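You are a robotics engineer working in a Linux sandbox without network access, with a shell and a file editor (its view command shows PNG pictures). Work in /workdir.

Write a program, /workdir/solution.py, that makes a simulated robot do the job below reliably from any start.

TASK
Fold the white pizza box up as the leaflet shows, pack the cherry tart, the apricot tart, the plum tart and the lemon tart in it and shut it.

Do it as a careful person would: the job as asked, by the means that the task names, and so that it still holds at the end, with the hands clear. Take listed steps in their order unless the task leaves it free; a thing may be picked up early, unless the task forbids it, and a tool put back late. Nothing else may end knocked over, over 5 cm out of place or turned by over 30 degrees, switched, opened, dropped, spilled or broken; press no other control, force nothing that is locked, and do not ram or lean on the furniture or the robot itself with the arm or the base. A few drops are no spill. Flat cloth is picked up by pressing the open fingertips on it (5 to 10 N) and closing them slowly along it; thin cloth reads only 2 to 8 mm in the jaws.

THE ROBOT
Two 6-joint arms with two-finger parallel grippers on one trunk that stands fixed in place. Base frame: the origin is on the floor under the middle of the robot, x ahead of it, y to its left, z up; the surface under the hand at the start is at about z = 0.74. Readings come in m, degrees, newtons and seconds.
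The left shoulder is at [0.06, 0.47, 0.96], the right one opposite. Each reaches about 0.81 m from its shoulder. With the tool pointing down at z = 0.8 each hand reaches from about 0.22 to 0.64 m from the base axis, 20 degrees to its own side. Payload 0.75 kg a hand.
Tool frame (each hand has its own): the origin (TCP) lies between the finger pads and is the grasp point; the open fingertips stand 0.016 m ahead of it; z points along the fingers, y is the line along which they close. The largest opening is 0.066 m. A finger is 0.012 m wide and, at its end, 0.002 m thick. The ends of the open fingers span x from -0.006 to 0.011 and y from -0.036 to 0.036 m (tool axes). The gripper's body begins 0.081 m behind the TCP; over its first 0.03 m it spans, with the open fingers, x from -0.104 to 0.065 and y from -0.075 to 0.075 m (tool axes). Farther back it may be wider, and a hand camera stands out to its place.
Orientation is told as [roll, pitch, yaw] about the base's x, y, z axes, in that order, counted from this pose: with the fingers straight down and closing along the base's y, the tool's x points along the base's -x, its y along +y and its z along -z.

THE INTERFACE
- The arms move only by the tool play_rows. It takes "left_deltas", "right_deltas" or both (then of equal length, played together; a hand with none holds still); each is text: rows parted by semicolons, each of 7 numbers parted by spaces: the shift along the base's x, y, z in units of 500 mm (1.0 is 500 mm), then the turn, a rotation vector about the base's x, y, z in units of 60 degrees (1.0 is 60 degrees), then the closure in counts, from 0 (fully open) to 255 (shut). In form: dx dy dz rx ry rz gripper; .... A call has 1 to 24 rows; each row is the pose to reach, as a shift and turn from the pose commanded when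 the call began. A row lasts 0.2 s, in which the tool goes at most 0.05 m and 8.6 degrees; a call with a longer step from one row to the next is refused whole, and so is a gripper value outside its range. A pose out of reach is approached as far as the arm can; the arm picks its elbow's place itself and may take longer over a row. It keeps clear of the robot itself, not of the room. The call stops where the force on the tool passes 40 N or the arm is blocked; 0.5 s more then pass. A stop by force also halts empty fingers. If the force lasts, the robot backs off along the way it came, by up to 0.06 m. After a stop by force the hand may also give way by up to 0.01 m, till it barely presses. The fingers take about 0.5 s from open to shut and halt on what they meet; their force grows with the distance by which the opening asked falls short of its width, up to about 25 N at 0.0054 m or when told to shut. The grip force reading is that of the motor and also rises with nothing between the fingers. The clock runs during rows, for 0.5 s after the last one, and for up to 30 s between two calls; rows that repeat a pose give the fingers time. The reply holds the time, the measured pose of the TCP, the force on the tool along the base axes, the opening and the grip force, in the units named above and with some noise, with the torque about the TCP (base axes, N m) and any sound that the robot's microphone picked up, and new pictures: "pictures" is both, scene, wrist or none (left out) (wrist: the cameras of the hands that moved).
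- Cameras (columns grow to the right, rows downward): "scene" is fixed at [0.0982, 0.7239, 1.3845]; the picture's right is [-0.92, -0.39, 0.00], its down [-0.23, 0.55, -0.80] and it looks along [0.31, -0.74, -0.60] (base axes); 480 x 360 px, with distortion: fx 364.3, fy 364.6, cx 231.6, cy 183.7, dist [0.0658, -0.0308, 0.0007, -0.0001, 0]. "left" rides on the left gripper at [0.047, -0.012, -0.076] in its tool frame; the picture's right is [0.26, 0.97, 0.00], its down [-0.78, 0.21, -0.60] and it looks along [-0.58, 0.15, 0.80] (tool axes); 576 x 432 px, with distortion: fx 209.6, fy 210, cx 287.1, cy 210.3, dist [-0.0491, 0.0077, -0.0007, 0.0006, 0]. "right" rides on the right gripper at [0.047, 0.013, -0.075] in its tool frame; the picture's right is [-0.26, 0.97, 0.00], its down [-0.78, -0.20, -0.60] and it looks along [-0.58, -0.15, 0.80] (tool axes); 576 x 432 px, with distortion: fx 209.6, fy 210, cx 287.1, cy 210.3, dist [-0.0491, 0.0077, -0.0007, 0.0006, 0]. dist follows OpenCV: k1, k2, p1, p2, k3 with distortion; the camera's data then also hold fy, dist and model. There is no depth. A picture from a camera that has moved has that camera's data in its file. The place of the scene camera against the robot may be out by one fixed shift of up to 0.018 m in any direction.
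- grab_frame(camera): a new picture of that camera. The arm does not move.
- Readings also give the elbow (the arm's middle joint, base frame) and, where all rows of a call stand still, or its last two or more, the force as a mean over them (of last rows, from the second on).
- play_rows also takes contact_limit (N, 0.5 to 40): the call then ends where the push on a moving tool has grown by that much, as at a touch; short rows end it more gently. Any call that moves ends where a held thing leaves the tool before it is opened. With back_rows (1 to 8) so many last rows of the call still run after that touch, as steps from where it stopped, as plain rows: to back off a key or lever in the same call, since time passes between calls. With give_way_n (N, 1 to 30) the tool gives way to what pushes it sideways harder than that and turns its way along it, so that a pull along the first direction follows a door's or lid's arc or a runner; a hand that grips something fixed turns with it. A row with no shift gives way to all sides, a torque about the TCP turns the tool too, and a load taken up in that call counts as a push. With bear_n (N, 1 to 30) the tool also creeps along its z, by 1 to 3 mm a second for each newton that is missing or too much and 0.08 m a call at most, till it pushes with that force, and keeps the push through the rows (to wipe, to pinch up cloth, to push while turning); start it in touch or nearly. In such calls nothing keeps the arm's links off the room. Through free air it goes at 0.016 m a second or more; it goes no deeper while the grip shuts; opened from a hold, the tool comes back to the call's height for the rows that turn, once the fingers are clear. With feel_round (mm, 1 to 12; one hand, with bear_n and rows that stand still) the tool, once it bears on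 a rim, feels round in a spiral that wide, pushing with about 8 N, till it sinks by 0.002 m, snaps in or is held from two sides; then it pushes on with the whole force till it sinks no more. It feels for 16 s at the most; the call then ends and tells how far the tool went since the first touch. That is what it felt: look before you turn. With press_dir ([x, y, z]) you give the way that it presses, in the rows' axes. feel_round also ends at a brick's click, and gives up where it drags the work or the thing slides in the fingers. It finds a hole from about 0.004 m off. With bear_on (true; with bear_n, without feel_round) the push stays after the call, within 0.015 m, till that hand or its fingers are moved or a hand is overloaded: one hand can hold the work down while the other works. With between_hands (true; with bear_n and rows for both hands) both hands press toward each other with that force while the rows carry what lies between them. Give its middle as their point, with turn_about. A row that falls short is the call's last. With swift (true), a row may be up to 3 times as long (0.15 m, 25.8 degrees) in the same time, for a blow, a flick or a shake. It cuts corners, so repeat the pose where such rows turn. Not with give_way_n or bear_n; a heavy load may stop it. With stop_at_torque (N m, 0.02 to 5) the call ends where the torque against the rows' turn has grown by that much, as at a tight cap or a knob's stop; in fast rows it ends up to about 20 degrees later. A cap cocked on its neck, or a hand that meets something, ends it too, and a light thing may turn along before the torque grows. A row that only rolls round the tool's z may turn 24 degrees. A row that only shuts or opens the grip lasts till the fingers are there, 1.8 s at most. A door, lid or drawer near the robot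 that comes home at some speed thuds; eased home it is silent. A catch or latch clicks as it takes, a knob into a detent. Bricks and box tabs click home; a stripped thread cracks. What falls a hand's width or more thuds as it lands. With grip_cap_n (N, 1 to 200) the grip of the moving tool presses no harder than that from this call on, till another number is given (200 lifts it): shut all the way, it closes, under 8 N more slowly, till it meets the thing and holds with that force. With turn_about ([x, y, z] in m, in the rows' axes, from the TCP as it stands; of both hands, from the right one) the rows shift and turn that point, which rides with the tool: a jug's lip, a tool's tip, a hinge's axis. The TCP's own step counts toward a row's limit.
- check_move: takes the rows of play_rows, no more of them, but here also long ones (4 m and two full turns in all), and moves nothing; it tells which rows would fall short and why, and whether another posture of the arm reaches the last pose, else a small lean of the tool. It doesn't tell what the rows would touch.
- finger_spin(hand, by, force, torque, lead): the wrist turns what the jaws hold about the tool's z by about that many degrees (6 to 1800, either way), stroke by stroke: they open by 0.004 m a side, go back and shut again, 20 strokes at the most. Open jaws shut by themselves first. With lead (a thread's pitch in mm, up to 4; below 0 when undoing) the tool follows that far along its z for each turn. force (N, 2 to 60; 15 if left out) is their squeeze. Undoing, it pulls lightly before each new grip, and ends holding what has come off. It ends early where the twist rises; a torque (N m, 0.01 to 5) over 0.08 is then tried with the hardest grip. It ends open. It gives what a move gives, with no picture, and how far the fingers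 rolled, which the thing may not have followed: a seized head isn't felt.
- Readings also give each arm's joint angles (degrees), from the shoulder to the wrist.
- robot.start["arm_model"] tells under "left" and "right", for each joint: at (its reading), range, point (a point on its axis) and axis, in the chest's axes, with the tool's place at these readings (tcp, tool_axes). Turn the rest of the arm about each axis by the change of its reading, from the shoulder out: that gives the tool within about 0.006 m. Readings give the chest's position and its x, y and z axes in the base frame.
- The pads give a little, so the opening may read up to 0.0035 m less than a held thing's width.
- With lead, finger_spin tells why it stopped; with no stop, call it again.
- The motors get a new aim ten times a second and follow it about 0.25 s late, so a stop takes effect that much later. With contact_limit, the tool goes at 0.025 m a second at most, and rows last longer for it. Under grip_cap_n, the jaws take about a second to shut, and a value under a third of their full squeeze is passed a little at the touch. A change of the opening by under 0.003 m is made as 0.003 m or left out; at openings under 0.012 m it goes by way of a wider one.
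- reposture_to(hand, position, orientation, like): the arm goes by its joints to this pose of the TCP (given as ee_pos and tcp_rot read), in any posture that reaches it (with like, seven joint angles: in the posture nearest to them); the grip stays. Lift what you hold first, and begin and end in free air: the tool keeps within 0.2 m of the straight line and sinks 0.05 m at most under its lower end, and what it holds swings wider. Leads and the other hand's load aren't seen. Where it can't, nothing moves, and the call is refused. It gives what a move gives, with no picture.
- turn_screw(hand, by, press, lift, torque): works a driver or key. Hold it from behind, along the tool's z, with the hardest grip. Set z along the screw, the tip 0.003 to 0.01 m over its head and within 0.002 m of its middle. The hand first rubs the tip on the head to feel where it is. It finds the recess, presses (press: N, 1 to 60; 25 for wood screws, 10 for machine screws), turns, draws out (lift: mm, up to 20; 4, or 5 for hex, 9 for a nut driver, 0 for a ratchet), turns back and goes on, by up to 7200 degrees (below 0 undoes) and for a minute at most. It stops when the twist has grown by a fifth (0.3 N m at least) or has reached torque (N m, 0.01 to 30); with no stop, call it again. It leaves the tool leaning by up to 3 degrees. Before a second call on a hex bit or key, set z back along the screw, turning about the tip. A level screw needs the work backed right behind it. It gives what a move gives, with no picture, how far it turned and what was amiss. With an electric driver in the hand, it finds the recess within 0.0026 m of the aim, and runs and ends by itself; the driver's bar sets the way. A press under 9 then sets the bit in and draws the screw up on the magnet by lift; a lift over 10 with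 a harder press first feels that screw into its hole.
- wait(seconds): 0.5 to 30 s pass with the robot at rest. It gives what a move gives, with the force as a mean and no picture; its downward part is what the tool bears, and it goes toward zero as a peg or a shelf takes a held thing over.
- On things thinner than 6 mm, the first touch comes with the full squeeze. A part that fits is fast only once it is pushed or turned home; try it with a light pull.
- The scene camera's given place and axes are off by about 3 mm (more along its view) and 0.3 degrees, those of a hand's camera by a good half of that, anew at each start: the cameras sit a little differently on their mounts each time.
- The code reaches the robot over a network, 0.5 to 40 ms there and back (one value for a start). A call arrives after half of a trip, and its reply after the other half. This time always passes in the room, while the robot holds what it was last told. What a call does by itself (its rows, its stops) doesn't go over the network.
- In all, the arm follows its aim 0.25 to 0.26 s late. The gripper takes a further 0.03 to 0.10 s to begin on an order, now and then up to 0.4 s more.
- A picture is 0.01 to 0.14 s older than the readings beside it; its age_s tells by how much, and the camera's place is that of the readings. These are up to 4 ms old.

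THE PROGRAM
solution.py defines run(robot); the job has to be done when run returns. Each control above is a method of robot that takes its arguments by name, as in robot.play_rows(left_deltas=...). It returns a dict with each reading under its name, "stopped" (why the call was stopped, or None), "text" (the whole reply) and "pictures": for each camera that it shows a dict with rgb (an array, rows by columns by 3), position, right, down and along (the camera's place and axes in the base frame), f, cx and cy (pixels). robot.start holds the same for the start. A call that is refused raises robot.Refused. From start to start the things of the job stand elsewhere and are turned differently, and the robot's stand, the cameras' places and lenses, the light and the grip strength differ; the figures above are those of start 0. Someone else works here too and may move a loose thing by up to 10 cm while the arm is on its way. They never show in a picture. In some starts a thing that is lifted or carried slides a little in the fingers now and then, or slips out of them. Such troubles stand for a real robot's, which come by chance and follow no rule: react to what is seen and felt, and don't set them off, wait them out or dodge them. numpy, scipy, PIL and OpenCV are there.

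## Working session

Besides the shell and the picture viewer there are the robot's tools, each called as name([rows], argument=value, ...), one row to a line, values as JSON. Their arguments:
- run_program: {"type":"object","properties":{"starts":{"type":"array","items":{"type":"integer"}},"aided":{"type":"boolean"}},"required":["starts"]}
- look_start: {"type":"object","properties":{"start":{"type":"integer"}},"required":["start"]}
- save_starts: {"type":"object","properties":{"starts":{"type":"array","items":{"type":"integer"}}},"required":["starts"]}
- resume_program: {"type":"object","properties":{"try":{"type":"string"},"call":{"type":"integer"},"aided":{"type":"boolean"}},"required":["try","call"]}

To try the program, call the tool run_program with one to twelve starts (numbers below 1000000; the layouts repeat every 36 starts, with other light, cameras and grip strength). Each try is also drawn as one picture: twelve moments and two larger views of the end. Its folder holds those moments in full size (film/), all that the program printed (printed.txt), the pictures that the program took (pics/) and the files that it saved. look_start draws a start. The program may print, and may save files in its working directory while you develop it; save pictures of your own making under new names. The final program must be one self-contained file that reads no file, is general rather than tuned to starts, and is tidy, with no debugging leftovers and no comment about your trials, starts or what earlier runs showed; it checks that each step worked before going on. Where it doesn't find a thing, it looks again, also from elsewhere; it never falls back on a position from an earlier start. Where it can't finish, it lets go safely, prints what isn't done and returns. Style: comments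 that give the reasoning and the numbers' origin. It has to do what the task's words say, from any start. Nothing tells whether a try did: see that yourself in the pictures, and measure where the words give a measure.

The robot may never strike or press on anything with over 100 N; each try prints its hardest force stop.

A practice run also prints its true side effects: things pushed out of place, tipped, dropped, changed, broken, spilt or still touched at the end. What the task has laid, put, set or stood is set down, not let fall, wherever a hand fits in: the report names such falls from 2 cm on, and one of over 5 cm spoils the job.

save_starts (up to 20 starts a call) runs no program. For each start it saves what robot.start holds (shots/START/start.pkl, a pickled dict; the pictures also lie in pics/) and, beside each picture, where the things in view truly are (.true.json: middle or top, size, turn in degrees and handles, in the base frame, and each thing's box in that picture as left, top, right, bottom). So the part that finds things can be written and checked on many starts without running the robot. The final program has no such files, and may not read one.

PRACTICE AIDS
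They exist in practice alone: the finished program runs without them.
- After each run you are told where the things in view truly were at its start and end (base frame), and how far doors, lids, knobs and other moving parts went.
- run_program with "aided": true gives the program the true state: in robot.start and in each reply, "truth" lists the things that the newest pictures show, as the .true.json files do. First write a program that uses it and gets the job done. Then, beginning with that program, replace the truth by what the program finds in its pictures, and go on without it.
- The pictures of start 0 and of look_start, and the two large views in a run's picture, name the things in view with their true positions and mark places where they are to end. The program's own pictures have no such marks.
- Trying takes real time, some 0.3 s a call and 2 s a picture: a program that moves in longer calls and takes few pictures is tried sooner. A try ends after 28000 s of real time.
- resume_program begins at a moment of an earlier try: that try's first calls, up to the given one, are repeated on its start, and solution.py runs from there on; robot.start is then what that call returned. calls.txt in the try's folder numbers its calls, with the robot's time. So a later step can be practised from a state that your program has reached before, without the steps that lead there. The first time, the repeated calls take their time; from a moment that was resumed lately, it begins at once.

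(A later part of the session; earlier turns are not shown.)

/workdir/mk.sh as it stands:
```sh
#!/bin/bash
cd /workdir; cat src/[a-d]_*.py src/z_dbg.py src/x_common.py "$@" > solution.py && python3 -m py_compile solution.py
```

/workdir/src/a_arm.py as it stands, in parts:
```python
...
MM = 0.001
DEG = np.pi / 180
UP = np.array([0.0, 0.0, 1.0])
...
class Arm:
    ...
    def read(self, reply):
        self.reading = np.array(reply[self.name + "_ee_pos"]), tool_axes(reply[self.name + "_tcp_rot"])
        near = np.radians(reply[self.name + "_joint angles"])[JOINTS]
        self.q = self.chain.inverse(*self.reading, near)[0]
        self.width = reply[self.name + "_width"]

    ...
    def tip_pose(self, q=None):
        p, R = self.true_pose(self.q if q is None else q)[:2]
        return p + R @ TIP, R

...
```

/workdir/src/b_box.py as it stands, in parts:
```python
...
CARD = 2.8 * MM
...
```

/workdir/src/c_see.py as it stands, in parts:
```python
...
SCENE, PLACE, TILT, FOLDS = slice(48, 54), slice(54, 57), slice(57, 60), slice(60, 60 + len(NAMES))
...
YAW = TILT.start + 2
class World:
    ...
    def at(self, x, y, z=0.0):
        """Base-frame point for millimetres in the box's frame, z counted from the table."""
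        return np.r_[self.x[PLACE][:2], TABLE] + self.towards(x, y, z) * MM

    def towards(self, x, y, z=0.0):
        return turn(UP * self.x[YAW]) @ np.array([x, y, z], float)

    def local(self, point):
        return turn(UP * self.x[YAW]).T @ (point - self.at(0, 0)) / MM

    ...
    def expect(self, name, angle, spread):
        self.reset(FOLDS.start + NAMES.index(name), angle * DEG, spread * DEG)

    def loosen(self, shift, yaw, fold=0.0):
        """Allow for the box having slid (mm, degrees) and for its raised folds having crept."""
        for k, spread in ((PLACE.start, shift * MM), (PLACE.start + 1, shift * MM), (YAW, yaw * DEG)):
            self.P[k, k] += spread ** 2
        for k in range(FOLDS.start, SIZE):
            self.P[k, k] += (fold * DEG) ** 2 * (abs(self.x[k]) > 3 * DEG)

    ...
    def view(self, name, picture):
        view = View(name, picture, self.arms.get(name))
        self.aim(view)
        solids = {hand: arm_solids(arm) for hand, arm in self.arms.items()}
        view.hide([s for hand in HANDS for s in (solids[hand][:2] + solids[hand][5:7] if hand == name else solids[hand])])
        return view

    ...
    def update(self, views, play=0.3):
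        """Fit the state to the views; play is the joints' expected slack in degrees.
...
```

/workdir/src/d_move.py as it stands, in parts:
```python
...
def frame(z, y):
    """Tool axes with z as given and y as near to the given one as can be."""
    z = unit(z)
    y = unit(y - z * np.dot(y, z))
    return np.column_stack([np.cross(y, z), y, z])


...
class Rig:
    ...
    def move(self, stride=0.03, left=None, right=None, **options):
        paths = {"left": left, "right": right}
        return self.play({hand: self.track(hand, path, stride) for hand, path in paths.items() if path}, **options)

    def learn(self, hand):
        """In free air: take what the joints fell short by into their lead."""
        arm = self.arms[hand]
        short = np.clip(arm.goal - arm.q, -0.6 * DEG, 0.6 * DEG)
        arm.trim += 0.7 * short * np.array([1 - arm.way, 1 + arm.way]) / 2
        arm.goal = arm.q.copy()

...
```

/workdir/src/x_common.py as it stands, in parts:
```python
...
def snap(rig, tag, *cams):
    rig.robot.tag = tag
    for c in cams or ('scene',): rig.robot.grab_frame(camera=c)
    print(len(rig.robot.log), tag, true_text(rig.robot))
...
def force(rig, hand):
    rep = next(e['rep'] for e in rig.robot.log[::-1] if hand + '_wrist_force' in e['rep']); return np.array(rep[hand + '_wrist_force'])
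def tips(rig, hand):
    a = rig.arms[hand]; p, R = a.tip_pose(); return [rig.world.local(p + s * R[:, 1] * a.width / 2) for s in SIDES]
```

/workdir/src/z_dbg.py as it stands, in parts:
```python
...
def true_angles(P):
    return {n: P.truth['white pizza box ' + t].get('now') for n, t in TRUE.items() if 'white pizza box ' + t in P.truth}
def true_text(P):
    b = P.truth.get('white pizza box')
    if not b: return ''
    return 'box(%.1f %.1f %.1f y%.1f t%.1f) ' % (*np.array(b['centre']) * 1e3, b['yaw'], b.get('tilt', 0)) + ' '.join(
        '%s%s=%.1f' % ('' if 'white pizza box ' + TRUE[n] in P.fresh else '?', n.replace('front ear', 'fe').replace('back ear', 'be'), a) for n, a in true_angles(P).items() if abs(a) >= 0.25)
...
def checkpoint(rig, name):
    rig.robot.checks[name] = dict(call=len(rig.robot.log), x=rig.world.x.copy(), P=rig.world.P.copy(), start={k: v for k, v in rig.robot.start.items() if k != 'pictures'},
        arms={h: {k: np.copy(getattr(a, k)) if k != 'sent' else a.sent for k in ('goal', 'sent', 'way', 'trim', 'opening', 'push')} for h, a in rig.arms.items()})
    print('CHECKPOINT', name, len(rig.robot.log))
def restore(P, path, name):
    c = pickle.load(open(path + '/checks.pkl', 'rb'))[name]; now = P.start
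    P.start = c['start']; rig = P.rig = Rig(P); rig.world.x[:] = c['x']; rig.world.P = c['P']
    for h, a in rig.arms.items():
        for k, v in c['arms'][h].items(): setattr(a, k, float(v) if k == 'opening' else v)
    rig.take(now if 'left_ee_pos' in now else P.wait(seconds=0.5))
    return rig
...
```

```bash
cd /workdir; cat runs/028_start8/out.txt; cat runs/029_start8/out.txt; cat runs/026_start8/out.txt | tail -22; sed -n '/^def experiment/,$p' runs/029_start8/solution.py
```

```text
3 look box(416.0 -125.0 741.0 y-2.0 t0.0) side+=3.3
q 0.6394899089778617 [ 414.4 -117.2  741.4]
[array([141.9, -59.5,   3.6]), array([ 76. , -59.7,   5.9])]
[array([140.4, -59.7,   3.7]), array([ 79.1, -59.9,   6. ])] 14.8
9 pinch box(418.0 -125.0 741.0 y-2.0 t0.0) side+=3.4
10 [array([138. , -59.6,  16.2]), array([ 80.8, -59.7,   6.3])] 0.058 15.4 [ 1.4  0.  18.9]
11 t10 box(417.0 -125.0 741.0 y-2.0 t0.0) side+=18.2
20 [array([116.9, -60. ,  16.5]), array([ 87.9, -59.8,   6.5])] 0.0307 0.9 [-1.2  1.6 18.2]
13 t20 box(415.0 -125.0 742.0 y-2.0 t0.0) side+=6.4
30 [array([ 88.6, -61.5,   6.3]), array([ 88.6, -61.5,   6.3])] 0.0 0.0 [ 4.4  4.3 12.2]
15 t30 box(417.0 -126.0 741.0 y-2.0 t0.0) side+=6.4
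3 look box(416.0 -125.0 741.0 y-2.0 t0.0) side+=3.3
q 0.6379820102531641 [ 414.3 -117.5  741.4]
[array([141.7, -59.7,   3.2]), array([ 75.8, -59.4,   5.6])]
[array([137.8, -59.5,   3.4]), array([ 77.3, -59.2,   5.7])] 13.8
9 pinch box(415.0 -126.0 741.0 y-2.0 t0.0) side+=3.3
5 [array([136.7, -59.5,  10.7]), array([ 76.8, -59.2,   5.9])] 0.0601 12.7 [-2.5 -6.5 21.2]
11 t5 box(415.0 -126.0 741.0 y-2.0 t0.0) side+=12.1
10 [array([135.2, -59.7,  15.8]), array([ 76.5, -59.2,   6.1])] 0.0595 15.5 [ 0.5 -3.7 22.8]
13 t10 box(415.0 -126.0 741.0 y-2.0 t0.0) side+=18.4
13 [array([133.9, -59.7,  19.3]), array([ 76.1, -59.2,   6.3])] 0.0592 13.9 [14.4  6.4 23.1]
15 t13 box(414.0 -126.0 741.0 y-2.0 t0.0) side+=22.6
16 [array([132.8, -59.5,  22.2]), array([ 76.4, -59. ,   6.4])] 0.0586 11.9 [ 7.2 -0.1 22.8]
17 t16 box(414.0 -126.0 741.0 y-2.0 t0.0) side+=26.4
20 [array([127.1, -60.1,  23.8]), array([ 79.9, -60. ,   6.9])] 0.0502 12.1 [ 6.3  0.5 22.3]
19 t20 box(410.0 -125.0 741.0 y-3.0 t0.0) front=0.3 side+=25.5
25 [array([102.5, -60. ,  14. ]), array([ 85.8, -59.9,   6.6])] 0.0183 0.1 [ 0.8 -2.  20. ]
21 t25 box(409.0 -124.0 742.0 y-3.0 t0.0) front=1.0 side+=8.0
[array([142.3, -60.4,   3.7]), array([ 76.9, -59.9,   6.1])]
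CHECKPOINT touch 5
6 down r tip [108.8 -59.9   4.3] lag [-0.2  0.1 -0.5] F [17.2 12.  16.7] w65.7 q [ 34.  54.  63.  -4.  64. -56.]
[array([141.6, -59.9,   3.2]), array([ 75.9, -59.9,   5.4])]
7 pinch r tip [108.  -60.    4.5] lag [-0.9 -0.  -0.4] F [ 7.   4.9 17.9] w60.5 q [ 34.  54.  63.  -3.  64. -56.]
[array([138.3, -60. ,   3.3]), array([ 77.8, -60. ,   5.6])] 7.9
8 pinch box(410.0 -125.0 741.0 y-2.0 t0.0) 
9 1 r tip [107.9 -59.9   6.4] lag [ 1.7  0.1 -0.3] F [ 5.6  2.5 14.6] w60.5 q [ 34.  51.  68.  -5.  59. -55.]
[array([138.2, -59.9,   7. ]), array([ 77.7, -59.9,   5.7])] 6.8
10 t1 box(410.0 -125.0 741.0 y-2.0 t0.0) side+=4.5
11 4 r tip [107.9 -59.8   7.9] lag [ 1.7  0.2 -0.3] F [-1.2 -2.5 13.6] w60.1 q [ 35.  49.  71.  -8.  55. -53.]
[array([137.8, -59.9,  10.1]), array([ 77.9, -59.8,   5.8])] 6.4
12 t4 box(410.0 -125.0 741.0 y-2.0 t0.0) side+=8.0
13 8 r tip [106.  -60.4  10.4] lag [ 0.2 -0.4  0.1] F [-1.4 -2.3 11.4] w59.2 q [ 36.  47.  76. -11.  50. -49.]
[array([135.3, -60.6,  14.5]), array([ 76.7, -60.3,   6.3])] 8.5
14 t8 box(409.0 -125.0 741.0 y-2.0 t0.0) side+=12.2
15 15 r tip [ 97.  -59.8  10.7] lag [-7.6  0.2 -3.1] F [-8.3 -2.  17.8] w36.0 q [ 39.  44.  84. -18.  42. -42.]
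[array([114.5, -59.8,  15. ]), array([ 79.6, -59.9,   6.3])] 2.3
16 t15 box(411.0 -125.0 741.0 y-2.0 t0.0) 
17 25 r tip [ 86.1 -60.    6.3] lag [-6.2  0.  -7.4] F [-4.  -0.4 10.8] w0.0 q [ 42.  41.  94. -37.  31. -21.]
[array([ 86.1, -60. ,   6.3]), array([ 86.1, -60. ,   6.3])] 24.1
18 t25 box(418.0 -127.0 741.0 y-2.0 t0.0) 
def experiment(P):
    rig = restore(P, '/workdir/runs/027_start8', 'up'); W = rig.world; a = rig.arms['right']
    s, y = 1, -60
    def pose(tilt, x, z, w, ask, N=0, Pl=0):   # x, z: inner fingertip
        R = frame(W.towards(s * np.sin(tilt * DEG), 0, -np.cos(tilt * DEG)), W.towards(-1, 0, 0)); out = -s * R[:, 1]
        return W.at(s * x, y, z) + out * w * MM / 2, R, ask * MM, W.towards(-s * Pl, 0, -N)
    def relook(z):
        rig.move(stride=.01, right=[pose(-2, 76, z + 20, 66, 66), pose(-2, 76, z, 66, 66)]); rig.learn('right'); W.loosen(6, 2); snap(rig, 'look', 'right'); adopt_truth(rig); print('q', rig.look('right')[0], W.x[PLACE] * 1e3)
    rig.move(stride=.01, right=[pose(19, 87, 6, 0, 0), pose(19, 87, 40, 0, 0)], grip_cap_n=200)
    relook(20)
    cap, N = 14, 24
    rig.move(stride=.004, right=[pose(-2.2, 76, 3, 66, 66)]); z = tips(rig, 'right')[1][2]
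    rig.move(stride=.004, right=[pose(-2.2, 76, z, 66, 66, N)]); print(tips(rig, 'right'))
    rig.move(grip_cap_n=7, right=[pose(-2.2, 76, z, 66, 0, N)] * 8)
    rig.move(grip_cap_n=cap, right=[pose(-2.2, 76, z, 66, 0, N)] * 2); print(tips(rig, 'right'), P.log[-1]['rep']['right_finger_force']); snap(rig, 'pinch', 'right')
    x = tips(rig, 'right')[1][0]
    for tilt in (5, 10, 13, 16, 20, 25, 30, 35, 40, 45, 50):
        rig.move(stride=.005, right=[pose(tilt, x, z, a.width / MM, 0, N, 6)]); print(tilt, tips(rig, 'right'), a.width, P.log[-1]['rep']['right_finger_force'], force(rig, 'right')); snap(rig, f't{tilt}', 'right')
        if a.width < .03: return
    w = a.width / MM
    rig.move(stride=.005, right=[pose(25, x, z, w, 0, N), pose(25, x, z, w, 0, 0)]); snap(rig, 'back', 'right')
    rig.move(grip_cap_n=200, right=[pose(25, x, z + 5, w, 66), pose(25, x, 45, 66, 66)]); snap(rig, 'released', 'right')
    checkpoint(rig, 'half')
    relook(40)
    rig.move(stride=.005, right=[pose(0, 82, 3, 66, 66)]); z = tips(rig, 'right')[1][2]; N = 10
    rig.move(stride=.004, right=[pose(0, 82, z, 66, 66, N)]); print(tips(rig, 'right'))
    for w in (54, 45, 36, 27, 18, 9, 0):
        rig.move(stride=.002, right=[pose((54 - w) / 5, 88, z, w + 3, w, N)]); print(w, tips(rig, 'right'), a.width, P.log[-1]['rep']['right_finger_force'], force(rig, 'right')); snap(rig, f'w{w}', 'right')
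    checkpoint(rig, 'deep')
    for tilt in (25, 40, 50, 55, 60, 64):
        rig.move(stride=.005, right=[pose(tilt, 88, z, 3, 0, N)]); show(rig, 'right', tilt); snap(rig, f't{tilt}', 'right')
    rig.move(stride=.008, right=[pose(0, 88, z, 3, 0, N), pose(0, 88, z, 3, 30), pose(0, 76, 60, 30, 30)]); snap(rig, 'released', 'right')
    checkpoint(rig, 'done')
```

```bash
cd /workdir; cat > src/e17.py <<'E'
def experiment(P):
    rig = restore(P, '/workdir/runs/026_start8', 'touch'); W = rig.world; a = rig.arms['right']
    s, y, L, X = 1, -60, 48, 91.5
    z0 = tips(rig, 'right')[1][2]
    def pose(tilt, d, w, ask, N=0, dz=0):   # d: inner fingertip from the hinge
        R = frame(W.towards(s * np.sin(tilt * DEG), 0, -np.cos(tilt * DEG)), W.towards(-1, 0, 0)); out = -s * R[:, 1]
        return W.at(s * (X - d), y, z0 + dz) + out * w * MM / 2, R, ask * MM, W.towards(0, 0, -N)
    def rep(tag):
        print(tag, tips(rig, 'right'), 'w%.1f' % (a.width / MM), P.log[-1]['rep']['right_finger_force'], force(rig, 'right')); snap(rig, tag, 'right')
    N = 22
    rig.move(stride=.004, right=[pose(-2.8, 15, 66, 66, 0, 6), pose(-2.8, 3.5, 50, 60, 0, 6), pose(-2.8, 3.5, 50, 60, 0, 6), pose(-2.8, 3.5, 50, 60, 0, 0), pose(-2.8, 3.5, 50, 60, 6, 0)]); rep('touch')
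    rig.move(right=[pose(-2.8, 3.5, 50, 55, 6), pose(-2.8, 3.5, 50, 50, 6), pose(-2.8, 3.5, 50, 50, 6)]); rep('close')
    d = X - tips(rig, 'right')[1][0]
    rig.move(right=[pose(-2.8, d, 50, 50, N)]); rep('press')
    rig.move(grip_cap_n=12, right=[pose(-2.8, d, 50, 0, N)] * 5); rep('pinch')
    for tilt, cap in ((6, 12), (13, 13), (20, 17), (30, 20), (40, 22), (50, 22)):
        d = X - tips(rig, 'right')[1][0]
        rig.move(stride=.005, grip_cap_n=cap, right=[pose(tilt, d, a.width / MM, 0, N)]); rep(f't{tilt}')
        if a.width < .04: return
    checkpoint(rig, 'end')
E
./mk.sh src/e17.py
```

```text
(no output)
```

resume_program(try="026_start8", call=13, aided=true)

```text
start 8: the program ran to its end; ended at 35 s after 20 calls; force stops 0; side effects: tart box is still touched; tart box right side is still touched; picture: runs/032_start8/film.png
truly, at the start (base frame, m): white pizza box middle [0.41, -0.125, 0.741], turned -2.0 degrees; cherry tart middle [0.361, 0.388, 0.751], turned -47.0 degrees; white pizza box inside top [0.41, -0.123, 0.743], turned -2.0 degrees; apricot tart middle [0.45, -0.415, 0.751], turned 57.0 degrees; plum tart middle [0.538, 0.393, 0.751], turned 169.0 degrees; lemon tart middle [0.56, -0.455, 0.751], turned -56.0 degrees; white pizza box inner wall middle [0.403, -0.3, 0.741], turned to 0.0 degrees (shut 90.0, open 0.0); white pizza box wall top middle [0.404, -0.273, 0.741], turned to -0.0 degrees (shut 90.0, open 0.0); white pizza box front wall middle [0.405, -0.246, 0.741], turned to -0.0 degrees (shut 90.0, open 0.0); white pizza box right front ear middle [0.52, -0.252, 0.741], turned to -0.0 degrees (shut 90.0, open 0.0); white pizza box left front ear middle [0.289, -0.243, 0.741], turned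 to -0.0 degrees (shut 90.0, open 0.0); white pizza box left back ear middle [0.299, -0.001, 0.741], turned to 0.0 degrees (shut 90.0, open 0.0); white pizza box left lid wing middle [0.313, 0.118, 0.741], turned to 0.0 degrees (shut 90.0, open 0.0); white pizza box back wall middle [0.414, -0.004, 0.741], turned to -0.0 degrees (shut 90.0, open 0.0); white pizza box lid middle [0.418, 0.111, 0.741], turned to 0.0 degrees (shut 90.0, open 0.0); white pizza box right side middle [0.525, -0.129, 0.741], turned to 0.0 degrees (shut 90.0, open 0.0)
truly, at the end (base frame, m): white pizza box middle [0.41, -0.125, 0.741], turned -2.0 degrees; cherry tart middle [0.361, 0.388, 0.751], turned -47.0 degrees; white pizza box inside top [0.41, -0.123, 0.743], turned -2.0 degrees; apricot tart middle [0.45, -0.415, 0.751], turned 57.0 degrees; plum tart middle [0.538, 0.393, 0.751], turned 169.0 degrees; lemon tart middle [0.56, -0.455, 0.751], turned -56.0 degrees; white pizza box right side middle [0.516, -0.129, 0.761], turned to 52.0 degrees (shut 90.0, open 0.0); white pizza box right front ear middle [0.512, -0.251, 0.76], turned to 0.0 degrees (shut 90.0, open 0.0); white pizza box front wall middle [0.406, -0.246, 0.742], turned to 0.0 degrees (shut 90.0, open 0.0); white pizza box wall top middle [0.405, -0.273, 0.742], turned to -0.0 degrees (shut 90.0, open 0.0); white pizza box inner wall middle [0.404, -0.3, 0.742], turned to -0.0 degrees (shut 90.0, open 0.0); white pizza box lid flap middle [0.423, 0.222, 0.742], turned to -0.0 degrees (shut 90.0, open 0.0); white pizza box right back ear middle [0.521, -0.009, 0.76], turned to 0.0 degrees (shut 90.0, open 0.0); white pizza box lid middle [0.419, 0.111, 0.742], turned to -0.0 degrees (shut 90.0, open 0.0); white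 pizza box back wall middle [0.415, -0.004, 0.741], turned to 0.0 degrees (shut 90.0, open 0.0); white pizza box left lid wing middle [0.313, 0.118, 0.742], turned to -0.0 degrees (shut 90.0, open 0.0)
truly, parts that move: white pizza box inner wall turns from 90 (shut) to 0 (open) degrees: 0 at the start, 0 to 0 on the way, -0 at the end; white pizza box wall top turns from 90 (shut) to 0 (open) degrees: -0 at the start, -0 to -0 on the way, -0 at the end; white pizza box front wall turns from 90 (shut) to 0 (open) degrees: -0 at the start, -0 to -0 on the way, 0 at the end; white pizza box right front ear turns from 90 (shut) to 0 (open) degrees: -0 at the start, -0 to -0 on the way, 0 at the end; white pizza box left front ear turns from 90 (shut) to 0 (open) degrees: -0 at the start, -0 to -0 on the way, -0 at the end; white pizza box left back ear turns from 90 (shut) to 0 (open) degrees: 0 at the start, 0 to 0 on the way, 0 at the end; white pizza box left lid wing turns from 90 (shut) to 0 (open) degrees: 0 at the start, 0 to 0 on the way, -0 at the end; white pizza box back wall turns from 90 (shut) to 0 (open) degrees: -0 at the start, -0 to -0 on the way, 0 at the end
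```

```bash
cd /workdir; d=$(ls -d runs/*|tail -1); echo $d; cat $d/out.txt
```

```text
runs/032_start8
touch [array([145.6, -59.5,   3.6]), array([ 85.6, -59.6,   6.2])] w60.1 0.2 [3.9 2.5 3.6]
2 touch box(410.0 -125.0 742.0 y-2.0 t0.0) 
close [array([139.6, -59.5,   3.6]), array([ 90.1, -59.6,   6. ])] w49.6 0.1 [8.1 6.2 4.3]
4 close box(411.0 -125.0 741.0 y-2.0 t0.0) 
press [array([139.9, -59.5,   3.2]), array([ 90.3, -59.6,   5.7])] w49.6 0.0 [15.2 10.3 18.5]
6 press box(411.0 -125.0 741.0 y-2.0 t0.0) 
pinch [array([138.8, -59.6,   3.2]), array([ 91.2, -59.7,   5.7])] w47.7 10.5 [-3.3 -2.4 17.3]
8 pinch box(411.0 -125.0 742.0 y-2.0 t0.0) 
t6 [array([138.8, -59.3,  10.9]), array([ 91.3, -59.4,   6. ])] w47.7 9.7 [ 2.4  0.9 19.2]
10 t6 box(411.0 -125.0 741.0 y-2.0 t0.0) side+=9.1
t13 [array([137.3, -59.4,  16.7]), array([ 91. , -59.4,   6.3])] w47.4 11.5 [ 3.   1.5 19.2]
12 t13 box(411.0 -125.0 741.0 y-2.0 t0.0) side+=16.0
t20 [array([134.6, -59.3,  21.7]), array([ 92.2, -59.2,   6.4])] w45.0 14.1 [ 0.  -1.1 19.5]
14 t20 box(410.0 -125.0 741.0 y-2.0 t0.0) side+=22.2
t30 [array([130.5, -59. ,  29.2]), array([ 91.9, -58.8,   6.9])] w44.6 17.9 [ 0.6  1.7 20.8]
16 t30 box(410.0 -125.0 741.0 y-2.0 t0.0) side+=32.5
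t40 [array([125.1, -58.7,  35.3]), array([ 90.7, -58.5,   6.9])] w44.6 17.5 [-2.6 -1.2 23. ]
18 t40 box(410.0 -125.0 741.0 y-2.0 t0.0) side+=42.1
t50 [array([118.8, -58.4,  40. ]), array([ 90. , -58.1,   6.3])] w44.3 17.6 [-2.  -0.4 23. ]
20 t50 box(410.0 -125.0 741.0 y-2.0 t0.0) side+=52.0
CHECKPOINT end 20
```

```bash
cd /workdir
cat > src/e18.py <<'E'
def experiment(P):
    rig = restore(P, '/workdir/runs/032_start8', 'end'); W = rig.world; a = rig.arms['right']
    s, y, L, X = 1, -60, 48, 91.5
    z0 = 5.8
    def pose(tilt, d, w, ask, N=0, dz=0):   # d: inner fingertip from the hinge
        R = frame(W.towards(s * np.sin(tilt * DEG), 0, -np.cos(tilt * DEG)), W.towards(-1, 0, 0)); out = -s * R[:, 1]
        return W.at(s * (X - d), y, z0 + dz) + out * w * MM / 2, R, ask * MM, W.towards(0, 0, -N)
    def rep(tag):
        print(tag, tips(rig, 'right'), 'w%.1f' % (a.width / MM), P.log[-1]['rep']['right_finger_force'], force(rig, 'right')); snap(rig, tag, 'right')
    N = 15; d = 1.5
    rig.move(stride=.008, right=[pose(22, d, 45, 0, 20)])
    rig.move(stride=.008, grip_cap_n=200, right=[pose(20, d, 52, 52, N), pose(0, d, 52, 52, N)]); rep('open')
    rig.move(stride=.003, right=[pose(0, d, w, w, N) for w in (48, 44, 40, 36)] + [pose(0, d, 38, 30, N)] * 2); rep('pinch')
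    for tilt in (20, 40):
        rig.move(stride=.006, right=[pose(tilt, d, a.width / MM, 0, N)]); rep(f't{tilt}')
    for tilt in (20, 0):
        w = a.width / MM
        rig.move(stride=.006, right=[pose(tilt, d, w * .6, 0, N)]); rep(f'b{tilt}')
    rig.move(stride=.006, right=[pose(0, d, 2, 0, N)]); rep('deep')
    checkpoint(rig, 'deep')
    for tilt in (25, 45, 52, 57, 62):
        rig.move(stride=.008, right=[pose(tilt, d, 2, 0, N)]); rep(f't{tilt}')
    P.grab_frame(camera='scene')
    rig.move(stride=.008, right=[pose(-5, d, 2, 0, N), pose(-5, d, 20, 20, 0), pose(-5, d, 20, 20, 0, 70)]); rep('released')
    checkpoint(rig, 'end')
E
./mk.sh src/e18.py
```

```text
(no output)
```

resume_program(try="032_start8", call=33, aided=true)

```text
start 8: the program ran to its end; ended at 57 s after 24 calls; force stops 1, the hardest at 58 N; side effects: tart box right side is still touched; tart box is still touched; picture: runs/033_start8/film.png
truly, at the start (base frame, m): white pizza box middle [0.41, -0.125, 0.741], turned -2.0 degrees; cherry tart middle [0.361, 0.388, 0.751], turned -47.0 degrees; white pizza box inside top [0.41, -0.123, 0.743], turned -2.0 degrees; apricot tart middle [0.45, -0.415, 0.751], turned 57.0 degrees; plum tart middle [0.538, 0.393, 0.751], turned 169.0 degrees; lemon tart middle [0.56, -0.455, 0.751], turned -56.0 degrees; white pizza box inner wall middle [0.403, -0.3, 0.741], turned to 0.0 degrees (shut 90.0, open 0.0); white pizza box wall top middle [0.404, -0.273, 0.741], turned to -0.0 degrees (shut 90.0, open 0.0); white pizza box front wall middle [0.405, -0.246, 0.741], turned to -0.0 degrees (shut 90.0, open 0.0); white pizza box right front ear middle [0.52, -0.252, 0.741], turned to -0.0 degrees (shut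 90.0, open 0.0); white pizza box left front ear middle [0.289, -0.243, 0.741], turned to -0.0 degrees (shut 90.0, open 0.0); white pizza box left back ear middle [0.299, -0.001, 0.741], turned to 0.0 degrees (shut 90.0, open 0.0); white pizza box left lid wing middle [0.313, 0.118, 0.741], turned to 0.0 degrees (shut 90.0, open 0.0); white pizza box back wall middle [0.414, -0.004, 0.741], turned to -0.0 degrees (shut 90.0, open 0.0); white pizza box lid middle [0.418, 0.111, 0.741], turned to 0.0 degrees (shut 90.0, open 0.0); white pizza box right side middle [0.525, -0.129, 0.741], turned to 0.0 degrees (shut 90.0, open 0.0)
truly, at the end (base frame, m): white pizza box middle [0.436, -0.118, 0.743], turned -3.0 degrees; cherry tart middle [0.361, 0.388, 0.751], turned -47.0 degrees; white pizza box inside top [0.436, -0.117, 0.745], turned -3.0 degrees; apricot tart middle [0.45, -0.415, 0.751], turned 57.0 degrees; plum tart middle [0.538, 0.393, 0.751], turned 169.0 degrees; lemon tart middle [0.56, -0.455, 0.751], turned -56.0 degrees; white pizza box right side middle [0.507, -0.122, 0.759], turned to 143.3 degrees (shut 90.0, open 0.0); white pizza box right front ear middle [0.507, -0.243, 0.767], turned to -20.0 degrees (shut 90.0, open 0.0); white pizza box front wall middle [0.429, -0.239, 0.743], turned to 0.6 degrees (shut 90.0, open 0.0); white pizza box wall top middle [0.427, -0.266, 0.744], turned to -0.0 degrees (shut 90.0, open 0.0); white pizza box inner wall middle [0.426, -0.293, 0.744], turned to -0.0 degrees (shut 90.0, open 0.0); white pizza box lid flap middle [0.455, 0.229, 0.745], turned to -0.0 degrees (shut 90.0, open 0.0); white pizza box right back ear middle [0.519, -0.004, 0.766], turned to -20.0 degrees (shut 90.0, open 0.0); white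 pizza box left side middle [0.32, -0.112, 0.742], turned to 1.6 degrees (shut 90.0, open 0.0); white pizza box back wall middle [0.442, 0.002, 0.743], turned to 0.4 degrees (shut 90.0, open 0.0); white pizza box left front ear middle [0.314, -0.234, 0.742], turned to 0.2 degrees (shut 90.0, open 0.0)
truly, parts that move: white pizza box inner wall turns from 90 (shut) to 0 (open) degrees: 0 at the start, 0 to 0 on the way, -0 at the end; white pizza box wall top turns from 90 (shut) to 0 (open) degrees: -0 at the start, -0 to -0 on the way, -0 at the end; white pizza box front wall turns from 90 (shut) to 0 (open) degrees: -0 at the start, -0 to 0.6 on the way, 0.6 at the end; white pizza box right front ear turns from 90 (shut) to 0 (open) degrees: -0 at the start, -20 to -0 on the way, -20 at the end; white pizza box left front ear turns from 90 (shut) to 0 (open) degrees: -0 at the start, -0 to 0.2 on the way, 0.2 at the end; white pizza box left back ear turns from 90 (shut) to 0 (open) degrees: 0 at the start, 0 to 0 on the way, 0 at the end; white pizza box left lid wing turns from 90 (shut) to 0 (open) degrees: 0 at the start, 0 to 0 on the way, -0 at the end; white pizza box back wall turns from 90 (shut) to 0 (open) degrees: -0 at the start, -0 to 0.4 on the way, 0.4 at the end
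```

```bash
cd /workdir; d=$(ls -d runs/*|tail -1); echo $d; cat $d/out.txt
```

```text
runs/033_start8
open [array([142.9, -59.3,   5.7]), array([ 90.8, -59.2,   5.7])] w52.1 0.0 [-5.3 -3.  12.9]
3 open box(410.0 -125.0 742.0 y-2.0 t0.0) side+=22.5
pinch [array([130.5, -59.4,   9.3]), array([ 96.1, -59.3,   9. ])] w34.4 12.6 [17.2 10.  16.3]
5 pinch box(409.0 -125.0 742.0 y-2.0 t0.0) side+=28.4
t20 [array([119.8, -58.9,  27.2]), array([ 97.1, -58.6,  18.7])] w24.2 30.7 [-5.  -2.  25.3]
7 t20 box(409.0 -125.0 741.0 y-2.0 t0.0) side+=57.4
t40 [array([111.3, -56.3,  36. ]), array([ 93.8, -56.1,  20.8])] w23.2 30.8 [-10.6  -7.9  29.4]
9 t40 box(412.0 -124.0 741.0 y-2.0 t0.0) side+=79.3
b20 [array([115.4, -56.2,  31.6]), array([ 99.6, -56.2,  25.2])] w17.0 30.6 [-2.6 -4.7 26.8]
11 b20 box(412.0 -124.0 742.0 y-2.0 t0.0) side+=68.5
b0 [array([111.4, -56.6,  28.5]), array([102.1, -56.6,  28.1])] w9.3 31.1 [-1.  -3.6 28.6]
13 b0 box(412.0 -124.0 742.0 y-2.0 t0.0) side+=66.5
deep [array([107.7, -56.4,  29.8]), array([100.3, -56.4,  29.4])] w7.4 31.0 [14.6  6.2 32.1]
15 deep box(412.0 -124.0 742.0 y-2.0 t0.0) side+=71.2
CHECKPOINT deep 15
t25 [array([ 99.8, -54.7,  33.6]), array([ 92. , -54.6,  29.7])] w8.7 30.9 [-11.2  -4.8  36.5]
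17 t25 box(413.0 -123.0 741.0 y-2.0 t0.0) side+=92.4
t45 [array([ 92.8, -50.5,  22.6]), array([ 91.4, -50.5,  21.3])] w1.9 31.0 [-9.8 -2.  27.9]
19 t45 box(434.0 -119.0 741.0 y-3.0 t0.0) side+=137.1 fe+=-2.5 be+=-2.5
t52 [array([ 91.8, -50.3,  21. ]), array([ 90.7, -50.3,  19.5])] w1.9 31.1 [-10.4  -5.1  27.2]
21 t52 box(435.0 -119.0 741.0 y-3.0 t0.0) side+=141.4 fe+=-9.0 be+=-9.2
t57 [array([ 91.9, -50.4,  20.3]), array([ 90.7, -50.4,  18.4])] w2.2 30.9 [-3.4 -1.3 26.6]
23 t57 box(436.0 -118.0 741.0 y-3.0 t0.0) side+=143.4 fe+=-19.3 be+=-19.3
24 STOPPED stopped in row 2 (right hand): the force on the tool passed its limit at 58 N (the readings are from after the stop); the commanded pose is now the measured one
Traceback (most recent call last):
  File "solution.py", line 743, in run
    try: experiment(P)
         ~~~~~~~~~~^^^
  File "solution.py", line 799, in experiment
    rig.move(stride=.008, right=[pose(tilt, d, 2, 0, N)]); rep(f't{tilt}')
    ~~~~~~~~^^^^^^^^^^^^^^^^^^^^^^^^^^^^^^^^^^^^^^^^^^^^^
  File "solution.py", line 671, in move
    return self.play({hand: self.track(hand, path, stride) for hand, path in paths.items() if path}, **options)
           ~~~~~~~~~^^^^^^^^^^^^^^^^^^^^^^^^^^^^^^^^^^^^^^^^^^^^^^^^^^^^^^^^^^^^^^^^^^^^^^^^^^^^^^^^^^^^^^^^^^^
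  File "solution.py", line 649, in play
    raise Halted(reply["stopped"] or "out of reach")
<run_path>.Halted: stopped in row 2 (right hand): the force on the tool passed its limit at 58 N (the readings are from after the stop); the commanded pose is now the measured one
```

```bash
cd /workdir
cat > src/d_work.py <<'E'


# ---------------------------------------------------------------------------------------------
# Folding.

class Failed(Exception):
    """A step did not have the effect that it should."""


class Crease:
    """Poses of a hand that works across a crease, with one finger inside it and one outside."""

    def __init__(self, rig, hand, place, out, flip):
        self.rig, self.hand, self.arm = rig, hand, rig.arms[hand]
        self.place, self.out, self.flip = place, out, flip     # box frame; flip: sign of tool y along out
        self.level = CARD / MM

    def pose(self, tilt, width, ask=None, press=0.0, inset=1.5, rise=0.0):
        """Inner fingertip inset (mm) from the crease; a positive tilt leans the hand over the box."""
        world = self.rig.world
        out = world.towards(*self.out)
        across = out * np.cos(tilt * DEG) + UP * np.sin(tilt * DEG)
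        R = frame(out * np.sin(tilt * DEG) - UP * np.cos(tilt * DEG), across * self.flip)
        inner = world.at(*self.place, self.level + rise) - out * inset * MM
        return inner + across * width / 2 * MM, R, (width if ask is None else ask) * MM, -UP * press

    def inner_tip(self):
        """Inset and height (mm) of the inner fingertip as read."""
        tip, R = self.arm.tip_pose()
        x, y, z = self.rig.world.local(tip - R[:, 1] * self.flip * self.arm.width / 2)
        return -np.dot(np.subtract((x, y), self.place), self.out), z

    def move(self, *path, stride=0.006, **options):
        return self.rig.move(stride, **{self.hand: path}, **options)

    @property
    def width(self):
        return self.arm.width / MM
E
cat >> src/x_common.py <<'E'
OFFSET = np.array([-1.6, 7.5]) * MM
def sync(rig, *cams, tag='sync'):
    """aided stand-in for observing: truth as the prior, then the filter"""
    P, W = rig.robot, rig.world
    pics = {c: P.grab_frame(camera=c)['pictures'][c] for c in cams}
    b = P.truth['white pizza box']; W.x[PLACE][:2] = np.array(b['centre'][:2]) + OFFSET; W.x[YAW] = b['yaw'] * DEG
    for n, a in true_angles(P).items(): W.expect(n, a, 0.5)
    W.loosen(2, 0.8)
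    q = W.update([W.view(c, pics[c]) for c in cams])
    print(len(P.log), tag, 'q%.2f' % q, 'off', (W.x[PLACE][:2] - b['centre'][:2]) / MM, 'yaw%.1f' % (W.x[YAW] / DEG), true_text(P))
def crep(c, tag, pic=True):
    P = c.rig.robot
    print(tag, 'inset %.1f z %.1f' % c.inner_tip(), 'w%.1f' % c.width, 'g', P.log[-1]['rep'].get(c.hand + '_finger_force'), force(c.rig, c.hand), end=' | ')
    if pic: snap(c.rig, tag, c.hand)
    else: print()
def first_bite(c, L):
    t = -np.degrees(2.4 / L)
    c.move(c.pose(t, L + 2, L + 12, inset=3.5, rise=8), c.pose(t, L + 2, L + 12, inset=3.5), c.pose(t, L + 2, L + 12, 6, 3.5), stride=.004)
    c.level = c.inner_tip()[1]
    c.move(c.pose(t, L + 2, L + 7, 6, 3.5), *[c.pose(t, L + 2, L + 2, 6, 3.5)] * 2)
    d = c.inner_tip()[0]
    c.move(c.pose(t, L + 2, L + 2, 22, d))
    c.move(*[c.pose(t, L + 2, 0, 22, d)] * 5, grip_cap_n=12); crep(c, 'pinch', False)
    for tilt, cap in ((13, 12), (22, 16), (52, 20)):
        c.move(c.pose(tilt, c.width, 0, 22, c.inner_tip()[0]), stride=.005, grip_cap_n=cap); crep(c, f'a{tilt}', tilt > 50)
        if c.width < L - 10: raise Failed('slipped')
def rebite(c, L, rest, cap):
    d = c.inner_tip()[0]
    c.move(c.pose(rest, c.width, 0, 22, d), stride=.008)
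    w = L * np.cos(rest * DEG) + 2
    c.move(c.pose(rest, L + 4, L + 4, 15, d), c.pose(0, L + 4, L + 4, 15, d), c.pose(0, w + 3, w + 3, 22, d), stride=.008, grip_cap_n=cap); crep(c, 'open')
    return d, w
def second_bite(c, L):
    d, w = rebite(c, L, 23, 14)
    c.move(*[c.pose(0, w, 0, 22, d)] * 4); crep(c, 'pinch', False)
    c.move(c.pose(52, c.width, 0, 22, d), grip_cap_n=17); crep(c, 'b52')
def deep_grip(c, L):
    d, w = rebite(c, L, 35, 20)
    c.move(*[c.pose(0, v, v - 3, 22, d) for v in np.linspace(w, 3, 10)], *[c.pose(0, 2, 0, 22, d)] * 2); crep(c, 'deep')
    return d
E
cat > src/e18.py <<'E'
def experiment(P):
    rig = restore(P, '/workdir/runs/032_start8', 'end'); W = rig.world
    c = Crease(rig, 'right', (91.5, -60), (1, 0), -1); c.level = 5.8
    second_bite(c, 48)
    d = deep_grip(c, 48)
    checkpoint(rig, 'deep')
    for tilt in (25, 45, 50, 54):
        c.move(c.pose(tilt, 2, 0, 12, d), stride=.008, grip_cap_n=200); crep(c, f't{tilt}')
    c.move(c.pose(-5, 2, 0, 12, d), c.pose(-5, 20, 30, 0, d + 6, 3), c.pose(-5, 20, 30, 0, d, 70), stride=.01); crep(c, 'released')
    sync(rig, 'right', 'scene')
    checkpoint(rig, 'end')
E
./mk.sh src/e18.py
```

```text
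(no output)
```

resume_program(try="032_start8", call=33, aided=true)

```text
start 8: the program ran to its end; ended at 59 s after 18 calls; force stops 1, the hardest at 56 N; side effects: tart box is still touched; tart box right side is still touched; picture: runs/034_start8/film.png
truly, at the start (base frame, m): white pizza box middle [0.41, -0.125, 0.741], turned -2.0 degrees; cherry tart middle [0.361, 0.388, 0.751], turned -47.0 degrees; white pizza box inside top [0.41, -0.123, 0.743], turned -2.0 degrees; apricot tart middle [0.45, -0.415, 0.751], turned 57.0 degrees; plum tart middle [0.538, 0.393, 0.751], turned 169.0 degrees; lemon tart middle [0.56, -0.455, 0.751], turned -56.0 degrees; white pizza box inner wall middle [0.403, -0.3, 0.741], turned to 0.0 degrees (shut 90.0, open 0.0); white pizza box wall top middle [0.404, -0.273, 0.741], turned to -0.0 degrees (shut 90.0, open 0.0); white pizza box front wall middle [0.405, -0.246, 0.741], turned to -0.0 degrees (shut 90.0, open 0.0); white pizza box right front ear middle [0.52, -0.252, 0.741], turned to -0.0 degrees (shut 90.0, open 0.0); white pizza box left front ear middle [0.289, -0.243, 0.741], turned to -0.0 degrees (shut 90.0, open 0.0); white pizza box left back ear middle [0.299, -0.001, 0.741], turned to 0.0 degrees (shut 90.0, open 0.0); white pizza box left lid wing middle [0.313, 0.118, 0.741], turned to 0.0 degrees (shut 90.0, open 0.0); white pizza box back wall middle [0.414, -0.004, 0.741], turned to -0.0 degrees (shut 90.0, open 0.0); white pizza box lid middle [0.418, 0.111, 0.741], turned to 0.0 degrees (shut 90.0, open 0.0); white pizza box right side middle [0.525, -0.129, 0.741], turned to 0.0 degrees (shut 90.0, open 0.0)
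truly, at the end (base frame, m): white pizza box middle [0.41, -0.125, 0.744], turned -2.0 degrees; cherry tart middle [0.361, 0.388, 0.751], turned -47.0 degrees; white pizza box inside top [0.41, -0.124, 0.746], turned -2.0 degrees; apricot tart middle [0.45, -0.415, 0.751], turned 57.0 degrees; plum tart middle [0.538, 0.393, 0.751], turned 169.0 degrees; lemon tart middle [0.56, -0.455, 0.751], turned -56.0 degrees; white pizza box right side middle [0.484, -0.129, 0.764], turned to 133.1 degrees (shut 90.0, open 0.0); white pizza box right front ear middle [0.479, -0.251, 0.764], turned to -0.4 degrees (shut 90.0, open 0.0); white pizza box front wall middle [0.404, -0.246, 0.744], turned to 0.4 degrees (shut 90.0, open 0.0); white pizza box wall top middle [0.403, -0.273, 0.745], turned to -0.0 degrees (shut 90.0, open 0.0); white pizza box inner wall middle [0.402, -0.3, 0.745], turned to -0.0 degrees (shut 90.0, open 0.0); white pizza box lid flap middle [0.425, 0.222, 0.746], turned to -0.0 degrees (shut 90.0, open 0.0); white pizza box right back ear middle [0.49, -0.008, 0.764], turned to -0.7 degrees (shut 90.0, open 0.0); white pizza box lid middle [0.42, 0.111, 0.745], turned to -0.0 degrees (shut 90.0, open 0.0); white pizza box back wall middle [0.415, -0.005, 0.744], turned to 0.4 degrees (shut 90.0, open 0.0); white pizza box left side middle [0.294, -0.12, 0.741], turned to 1.8 degrees (shut 90.0, open 0.0)
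truly, parts that move: white pizza box inner wall turns from 90 (shut) to 0 (open) degrees: 0 at the start, 0 to 0 on the way, -0 at the end; white pizza box wall top turns from 90 (shut) to 0 (open) degrees: -0 at the start, -0 to -0 on the way, -0 at the end; white pizza box front wall turns from 90 (shut) to 0 (open) degrees: -0 at the start, -0 to 0.7 on the way, 0.4 at the end; white pizza box right front ear turns from 90 (shut) to 0 (open) degrees: -0 at the start, -0.4 to -0 on the way, -0.4 at the end; white pizza box left front ear turns from 90 (shut) to 0 (open) degrees: -0 at the start, -0 to -0 on the way, -0 at the end; white pizza box left back ear turns from 90 (shut) to 0 (open) degrees: 0 at the start, 0 to 0 on the way, 0 at the end; white pizza box left lid wing turns from 90 (shut) to 0 (open) degrees: 0 at the start, 0 to 0 on the way, -0 at the end; white pizza box back wall turns from 90 (shut) to 0 (open) degrees: -0 at the start, -0.2 to 0.4 on the way, 0.4 at the end
```

```bash
cd /workdir; d=$(ls -d runs/*|tail -1); echo $d; cat $d/out.txt
```

```text
runs/034_start8
open inset 1.2 z 5.6 w48.7 g 0.0 [-7.9 -4.8 20.3] | 3 open box(409.0 -125.0 742.0 y-2.0 t0.0) side+=22.4
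pinch inset 0.6 z 5.6 w42.2 g 11.9 [-13.8  -8.9  18.9] | 
b52 inset 3.2 z 6.6 w39.7 g 15.5 [-4.5  2.3 22.4] | 6 b52 box(410.0 -125.0 741.0 y-2.0 t0.0) side+=76.0
open inset 2.8 z 5.7 w44.0 g 0.1 [ 7.7  4.3 18.7] | 9 open box(410.0 -125.0 742.0 y-2.0 t0.0) front=0.7 side+=38.5
deep inset 1.8 z 5.8 w2.2 g 19.2 [-9.4 -8.7 17.4] | 11 deep box(410.0 -125.0 741.0 y-2.0 t0.0) front=0.6 side+=86.0
CHECKPOINT deep 11
t25 inset 3.2 z 6.2 w2.2 g 31.3 [2.5 1.4 9.1] | 13 t25 box(410.0 -125.0 741.0 y-3.0 t0.0) front=0.6 side+=108.4
t45 inset 4.6 z 5.7 w2.2 g 30.9 [ 0.9  6.  12.4] | 15 t45 box(410.0 -125.0 742.0 y-3.0 t0.0) front=0.5 side+=127.7
t50 inset 4.8 z 5.3 w2.2 g 31.0 [-4.5 -5.5 13.8] | 17 t50 box(410.0 -125.0 741.0 y-3.0 t0.0) front=0.4 side+=132.3 fe+=-0.3
18 STOPPED stopped in row 3 (right hand): the force on the tool passed its limit at 56 N (the readings are from after the stop); the commanded pose is now the measured one
Traceback (most recent call last):
  File "solution.py", line 781, in run
    try: experiment(P)
         ~~~~~~~~~~^^^
  File "solution.py", line 863, in experiment
    c.move(c.pose(tilt, 2, 0, 12, d), stride=.008, grip_cap_n=200); crep(c, f't{tilt}')
    ~~~~~~^^^^^^^^^^^^^^^^^^^^^^^^^^^^^^^^^^^^^^^^^^^^^^^^^^^^^^^^
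  File "solution.py", line 716, in move
    return self.rig.move(stride, **{self.hand: path}, **options)
           ~~~~~~~~~~~~~^^^^^^^^^^^^^^^^^^^^^^^^^^^^^^^^^^^^^^^^
  File "solution.py", line 671, in move
    return self.play({hand: self.track(hand, path, stride) for hand, path in paths.items() if path}, **options)
           ~~~~~~~~~^^^^^^^^^^^^^^^^^^^^^^^^^^^^^^^^^^^^^^^^^^^^^^^^^^^^^^^^^^^^^^^^^^^^^^^^^^^^^^^^^^^^^^^^^^^
  File "solution.py", line 649, in play
    raise Halted(reply["stopped"] or "out of reach")
<run_path>.Halted: stopped in row 3 (right hand): the force on the tool passed its limit at 56 N (the readings are from after the stop); the commanded pose is now the measured one
```

```bash
cd /workdir
cat >> src/x_common.py <<'E'
def wall_pose(c, theta, r, tilt, ask, press=0.0):
    """middle of the fingertips on a wall at angle theta, r from the hinge"""
    return c.pose(tilt, 0, ask, press, -r * np.cos(theta * DEG), r * np.sin(theta * DEG) - 1.4)
def overbend(c, d, L, r=24, last=56):
    c.move(c.pose(48, 2, 0, 12, d + 1), stride=.01, grip_cap_n=200); crep(c, 't48')
    c.move(c.pose(-5, 2, 0, 12, d), c.pose(-5, 14, 24, 0, d + 4, 3), wall_pose(c, 72, r, -8, 24), stride=.01); crep(c, 'released')
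    c.move(*[wall_pose(c, 74, r, -8, 0)] * 3); crep(c, 'shallow')
    c.move(*[wall_pose(c, 85 + t, r, t, 0, 8) for t in range(0, 50, 8)], stride=.01); crep(c, 's48')
    for t in range(52, last + 1, 4):
        c.move(wall_pose(c, 85 + t, r, t, 0, 8)); crep(c, f's{t}')
    c.move(*[wall_pose(c, 85 + t, r, t, 0, 8) for t in (45, 30, 15, 0)], wall_pose(c, 78, r, -7, 0, 0), stride=.012)
    c.move(*[wall_pose(c, 78, r, -7, 24)] * 2, wall_pose(c, 82, 75, -7, 24), stride=.015); crep(c, 'done')
E
cat > src/e18.py <<'E'
def experiment(P):
    rig = restore(P, '/workdir/runs/034_start8', 'deep'); W = rig.world
    c = Crease(rig, 'right', (91.5, -60), (1, 0), -1); c.level = 5.8
    overbend(c, 1.8, 48)
    sync(rig, 'right', 'scene')
    checkpoint(rig, 'far')
    c = Crease(rig, 'right', (-91.5, -20), (-1, 0), 1); c.level = 5.8
    c.move(c.pose(0, 50, 60, rise=80), c.pose(0, 50, 60, rise=25), stride=.03); rig.learn('right'); sync(rig, 'right')
    first_bite(c, 48); second_bite(c, 48); d = deep_grip(c, 48); overbend(c, d, 48)
    sync(rig, 'right', 'scene')
    checkpoint(rig, 'near')
E
./mk.sh src/e18.py
```

```text
(no output)
```

resume_program(try="034_start8", call=44, aided=true)

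```text
start 8: the program ran to its end; ended at 135 s after 55 calls; force stops 0; side effects: none; picture: runs/035_start8/film.png
truly, at the start (base frame, m): white pizza box middle [0.41, -0.125, 0.741], turned -2.0 degrees; cherry tart middle [0.361, 0.388, 0.751], turned -47.0 degrees; white pizza box inside top [0.41, -0.123, 0.743], turned -2.0 degrees; apricot tart middle [0.45, -0.415, 0.751], turned 57.0 degrees; plum tart middle [0.538, 0.393, 0.751], turned 169.0 degrees; lemon tart middle [0.56, -0.455, 0.751], turned -56.0 degrees; white pizza box inner wall middle [0.403, -0.3, 0.741], turned to 0.0 degrees (shut 90.0, open 0.0); white pizza box wall top middle [0.404, -0.273, 0.741], turned to -0.0 degrees (shut 90.0, open 0.0); white pizza box front wall middle [0.405, -0.246, 0.741], turned to -0.0 degrees (shut 90.0, open 0.0); white pizza box right front ear middle [0.52, -0.252, 0.741], turned to -0.0 degrees (shut 90.0, open 0.0); white pizza box left front ear middle [0.289, -0.243, 0.741], turned to -0.0 degrees (shut 90.0, open 0.0); white pizza box left back ear middle [0.299, -0.001, 0.741], turned to 0.0 degrees (shut 90.0, open 0.0); white pizza box left lid wing middle [0.313, 0.118, 0.741], turned to 0.0 degrees (shut 90.0, open 0.0); white pizza box back wall middle [0.414, -0.004, 0.741], turned to -0.0 degrees (shut 90.0, open 0.0); white pizza box lid middle [0.418, 0.111, 0.741], turned to 0.0 degrees (shut 90.0, open 0.0); white pizza box right side middle [0.525, -0.129, 0.741], turned to 0.0 degrees (shut 90.0, open 0.0)
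truly, at the end (base frame, m): white pizza box middle [0.414, -0.126, 0.741], turned -2.0 degrees; cherry tart middle [0.361, 0.388, 0.751], turned -47.0 degrees; white pizza box inside top [0.414, -0.124, 0.743], turned -2.0 degrees; apricot tart middle [0.45, -0.415, 0.751], turned 57.0 degrees; plum tart middle [0.538, 0.393, 0.751], turned 169.0 degrees; lemon tart middle [0.56, -0.455, 0.751], turned -56.0 degrees; white pizza box left side middle [0.318, -0.123, 0.765], turned to 79.6 degrees (shut 90.0, open 0.0); white pizza box left front ear middle [0.313, -0.245, 0.765], turned to -0.9 degrees (shut 90.0, open 0.0); white pizza box left back ear middle [0.322, -0.003, 0.765], turned to -1.0 degrees (shut 90.0, open 0.0); white pizza box lid flap middle [0.426, 0.221, 0.741], turned to 0.0 degrees (shut 90.0, open 0.0); white pizza box front wall middle [0.41, -0.247, 0.742], turned to 0.2 degrees (shut 90.0, open 0.0); white pizza box wall top middle [0.409, -0.274, 0.742], turned to -0.0 degrees (shut 90.0, open 0.0); white pizza box lid middle [0.422, 0.11, 0.741], turned to 0.0 degrees (shut 90.0, open 0.0); white pizza box back wall middle [0.418, -0.005, 0.741], turned to -0.0 degrees (shut 90.0, open 0.0); white pizza box inner wall middle [0.408, -0.301, 0.742], turned to -0.0 degrees (shut 90.0, open 0.0); white pizza box left lid wing middle [0.316, 0.117, 0.742], turned to 0.0 degrees (shut 90.0, open 0.0)
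truly, parts that move: white pizza box inner wall turns from 90 (shut) to 0 (open) degrees: 0 at the start, 0 to 0 on the way, -0 at the end; white pizza box wall top turns from 90 (shut) to 0 (open) degrees: -0 at the start, -0 to -0 on the way, -0 at the end; white pizza box front wall turns from 90 (shut) to 0 (open) degrees: -0 at the start, -0 to 0.7 on the way, 0.2 at the end; white pizza box right front ear turns from 90 (shut) to 0 (open) degrees: -0 at the start, -11.4 to -0 on the way, -0.9 at the end; white pizza box left front ear turns from 90 (shut) to 0 (open) degrees: -0 at the start, -11.2 to -0 on the way, -0.9 at the end; white pizza box left back ear turns from 90 (shut) to 0 (open) degrees: 0 at the start, -11.4 to 0.2 on the way, -1 at the end; white pizza box left lid wing turns from 90 (shut) to 0 (open) degrees: 0 at the start, 0 to 0 on the way, 0 at the end; white pizza box back wall turns from 90 (shut) to 0 (open) degrees: -0 at the start, -0.6 to 0.1 on the way, -0 at the end
```

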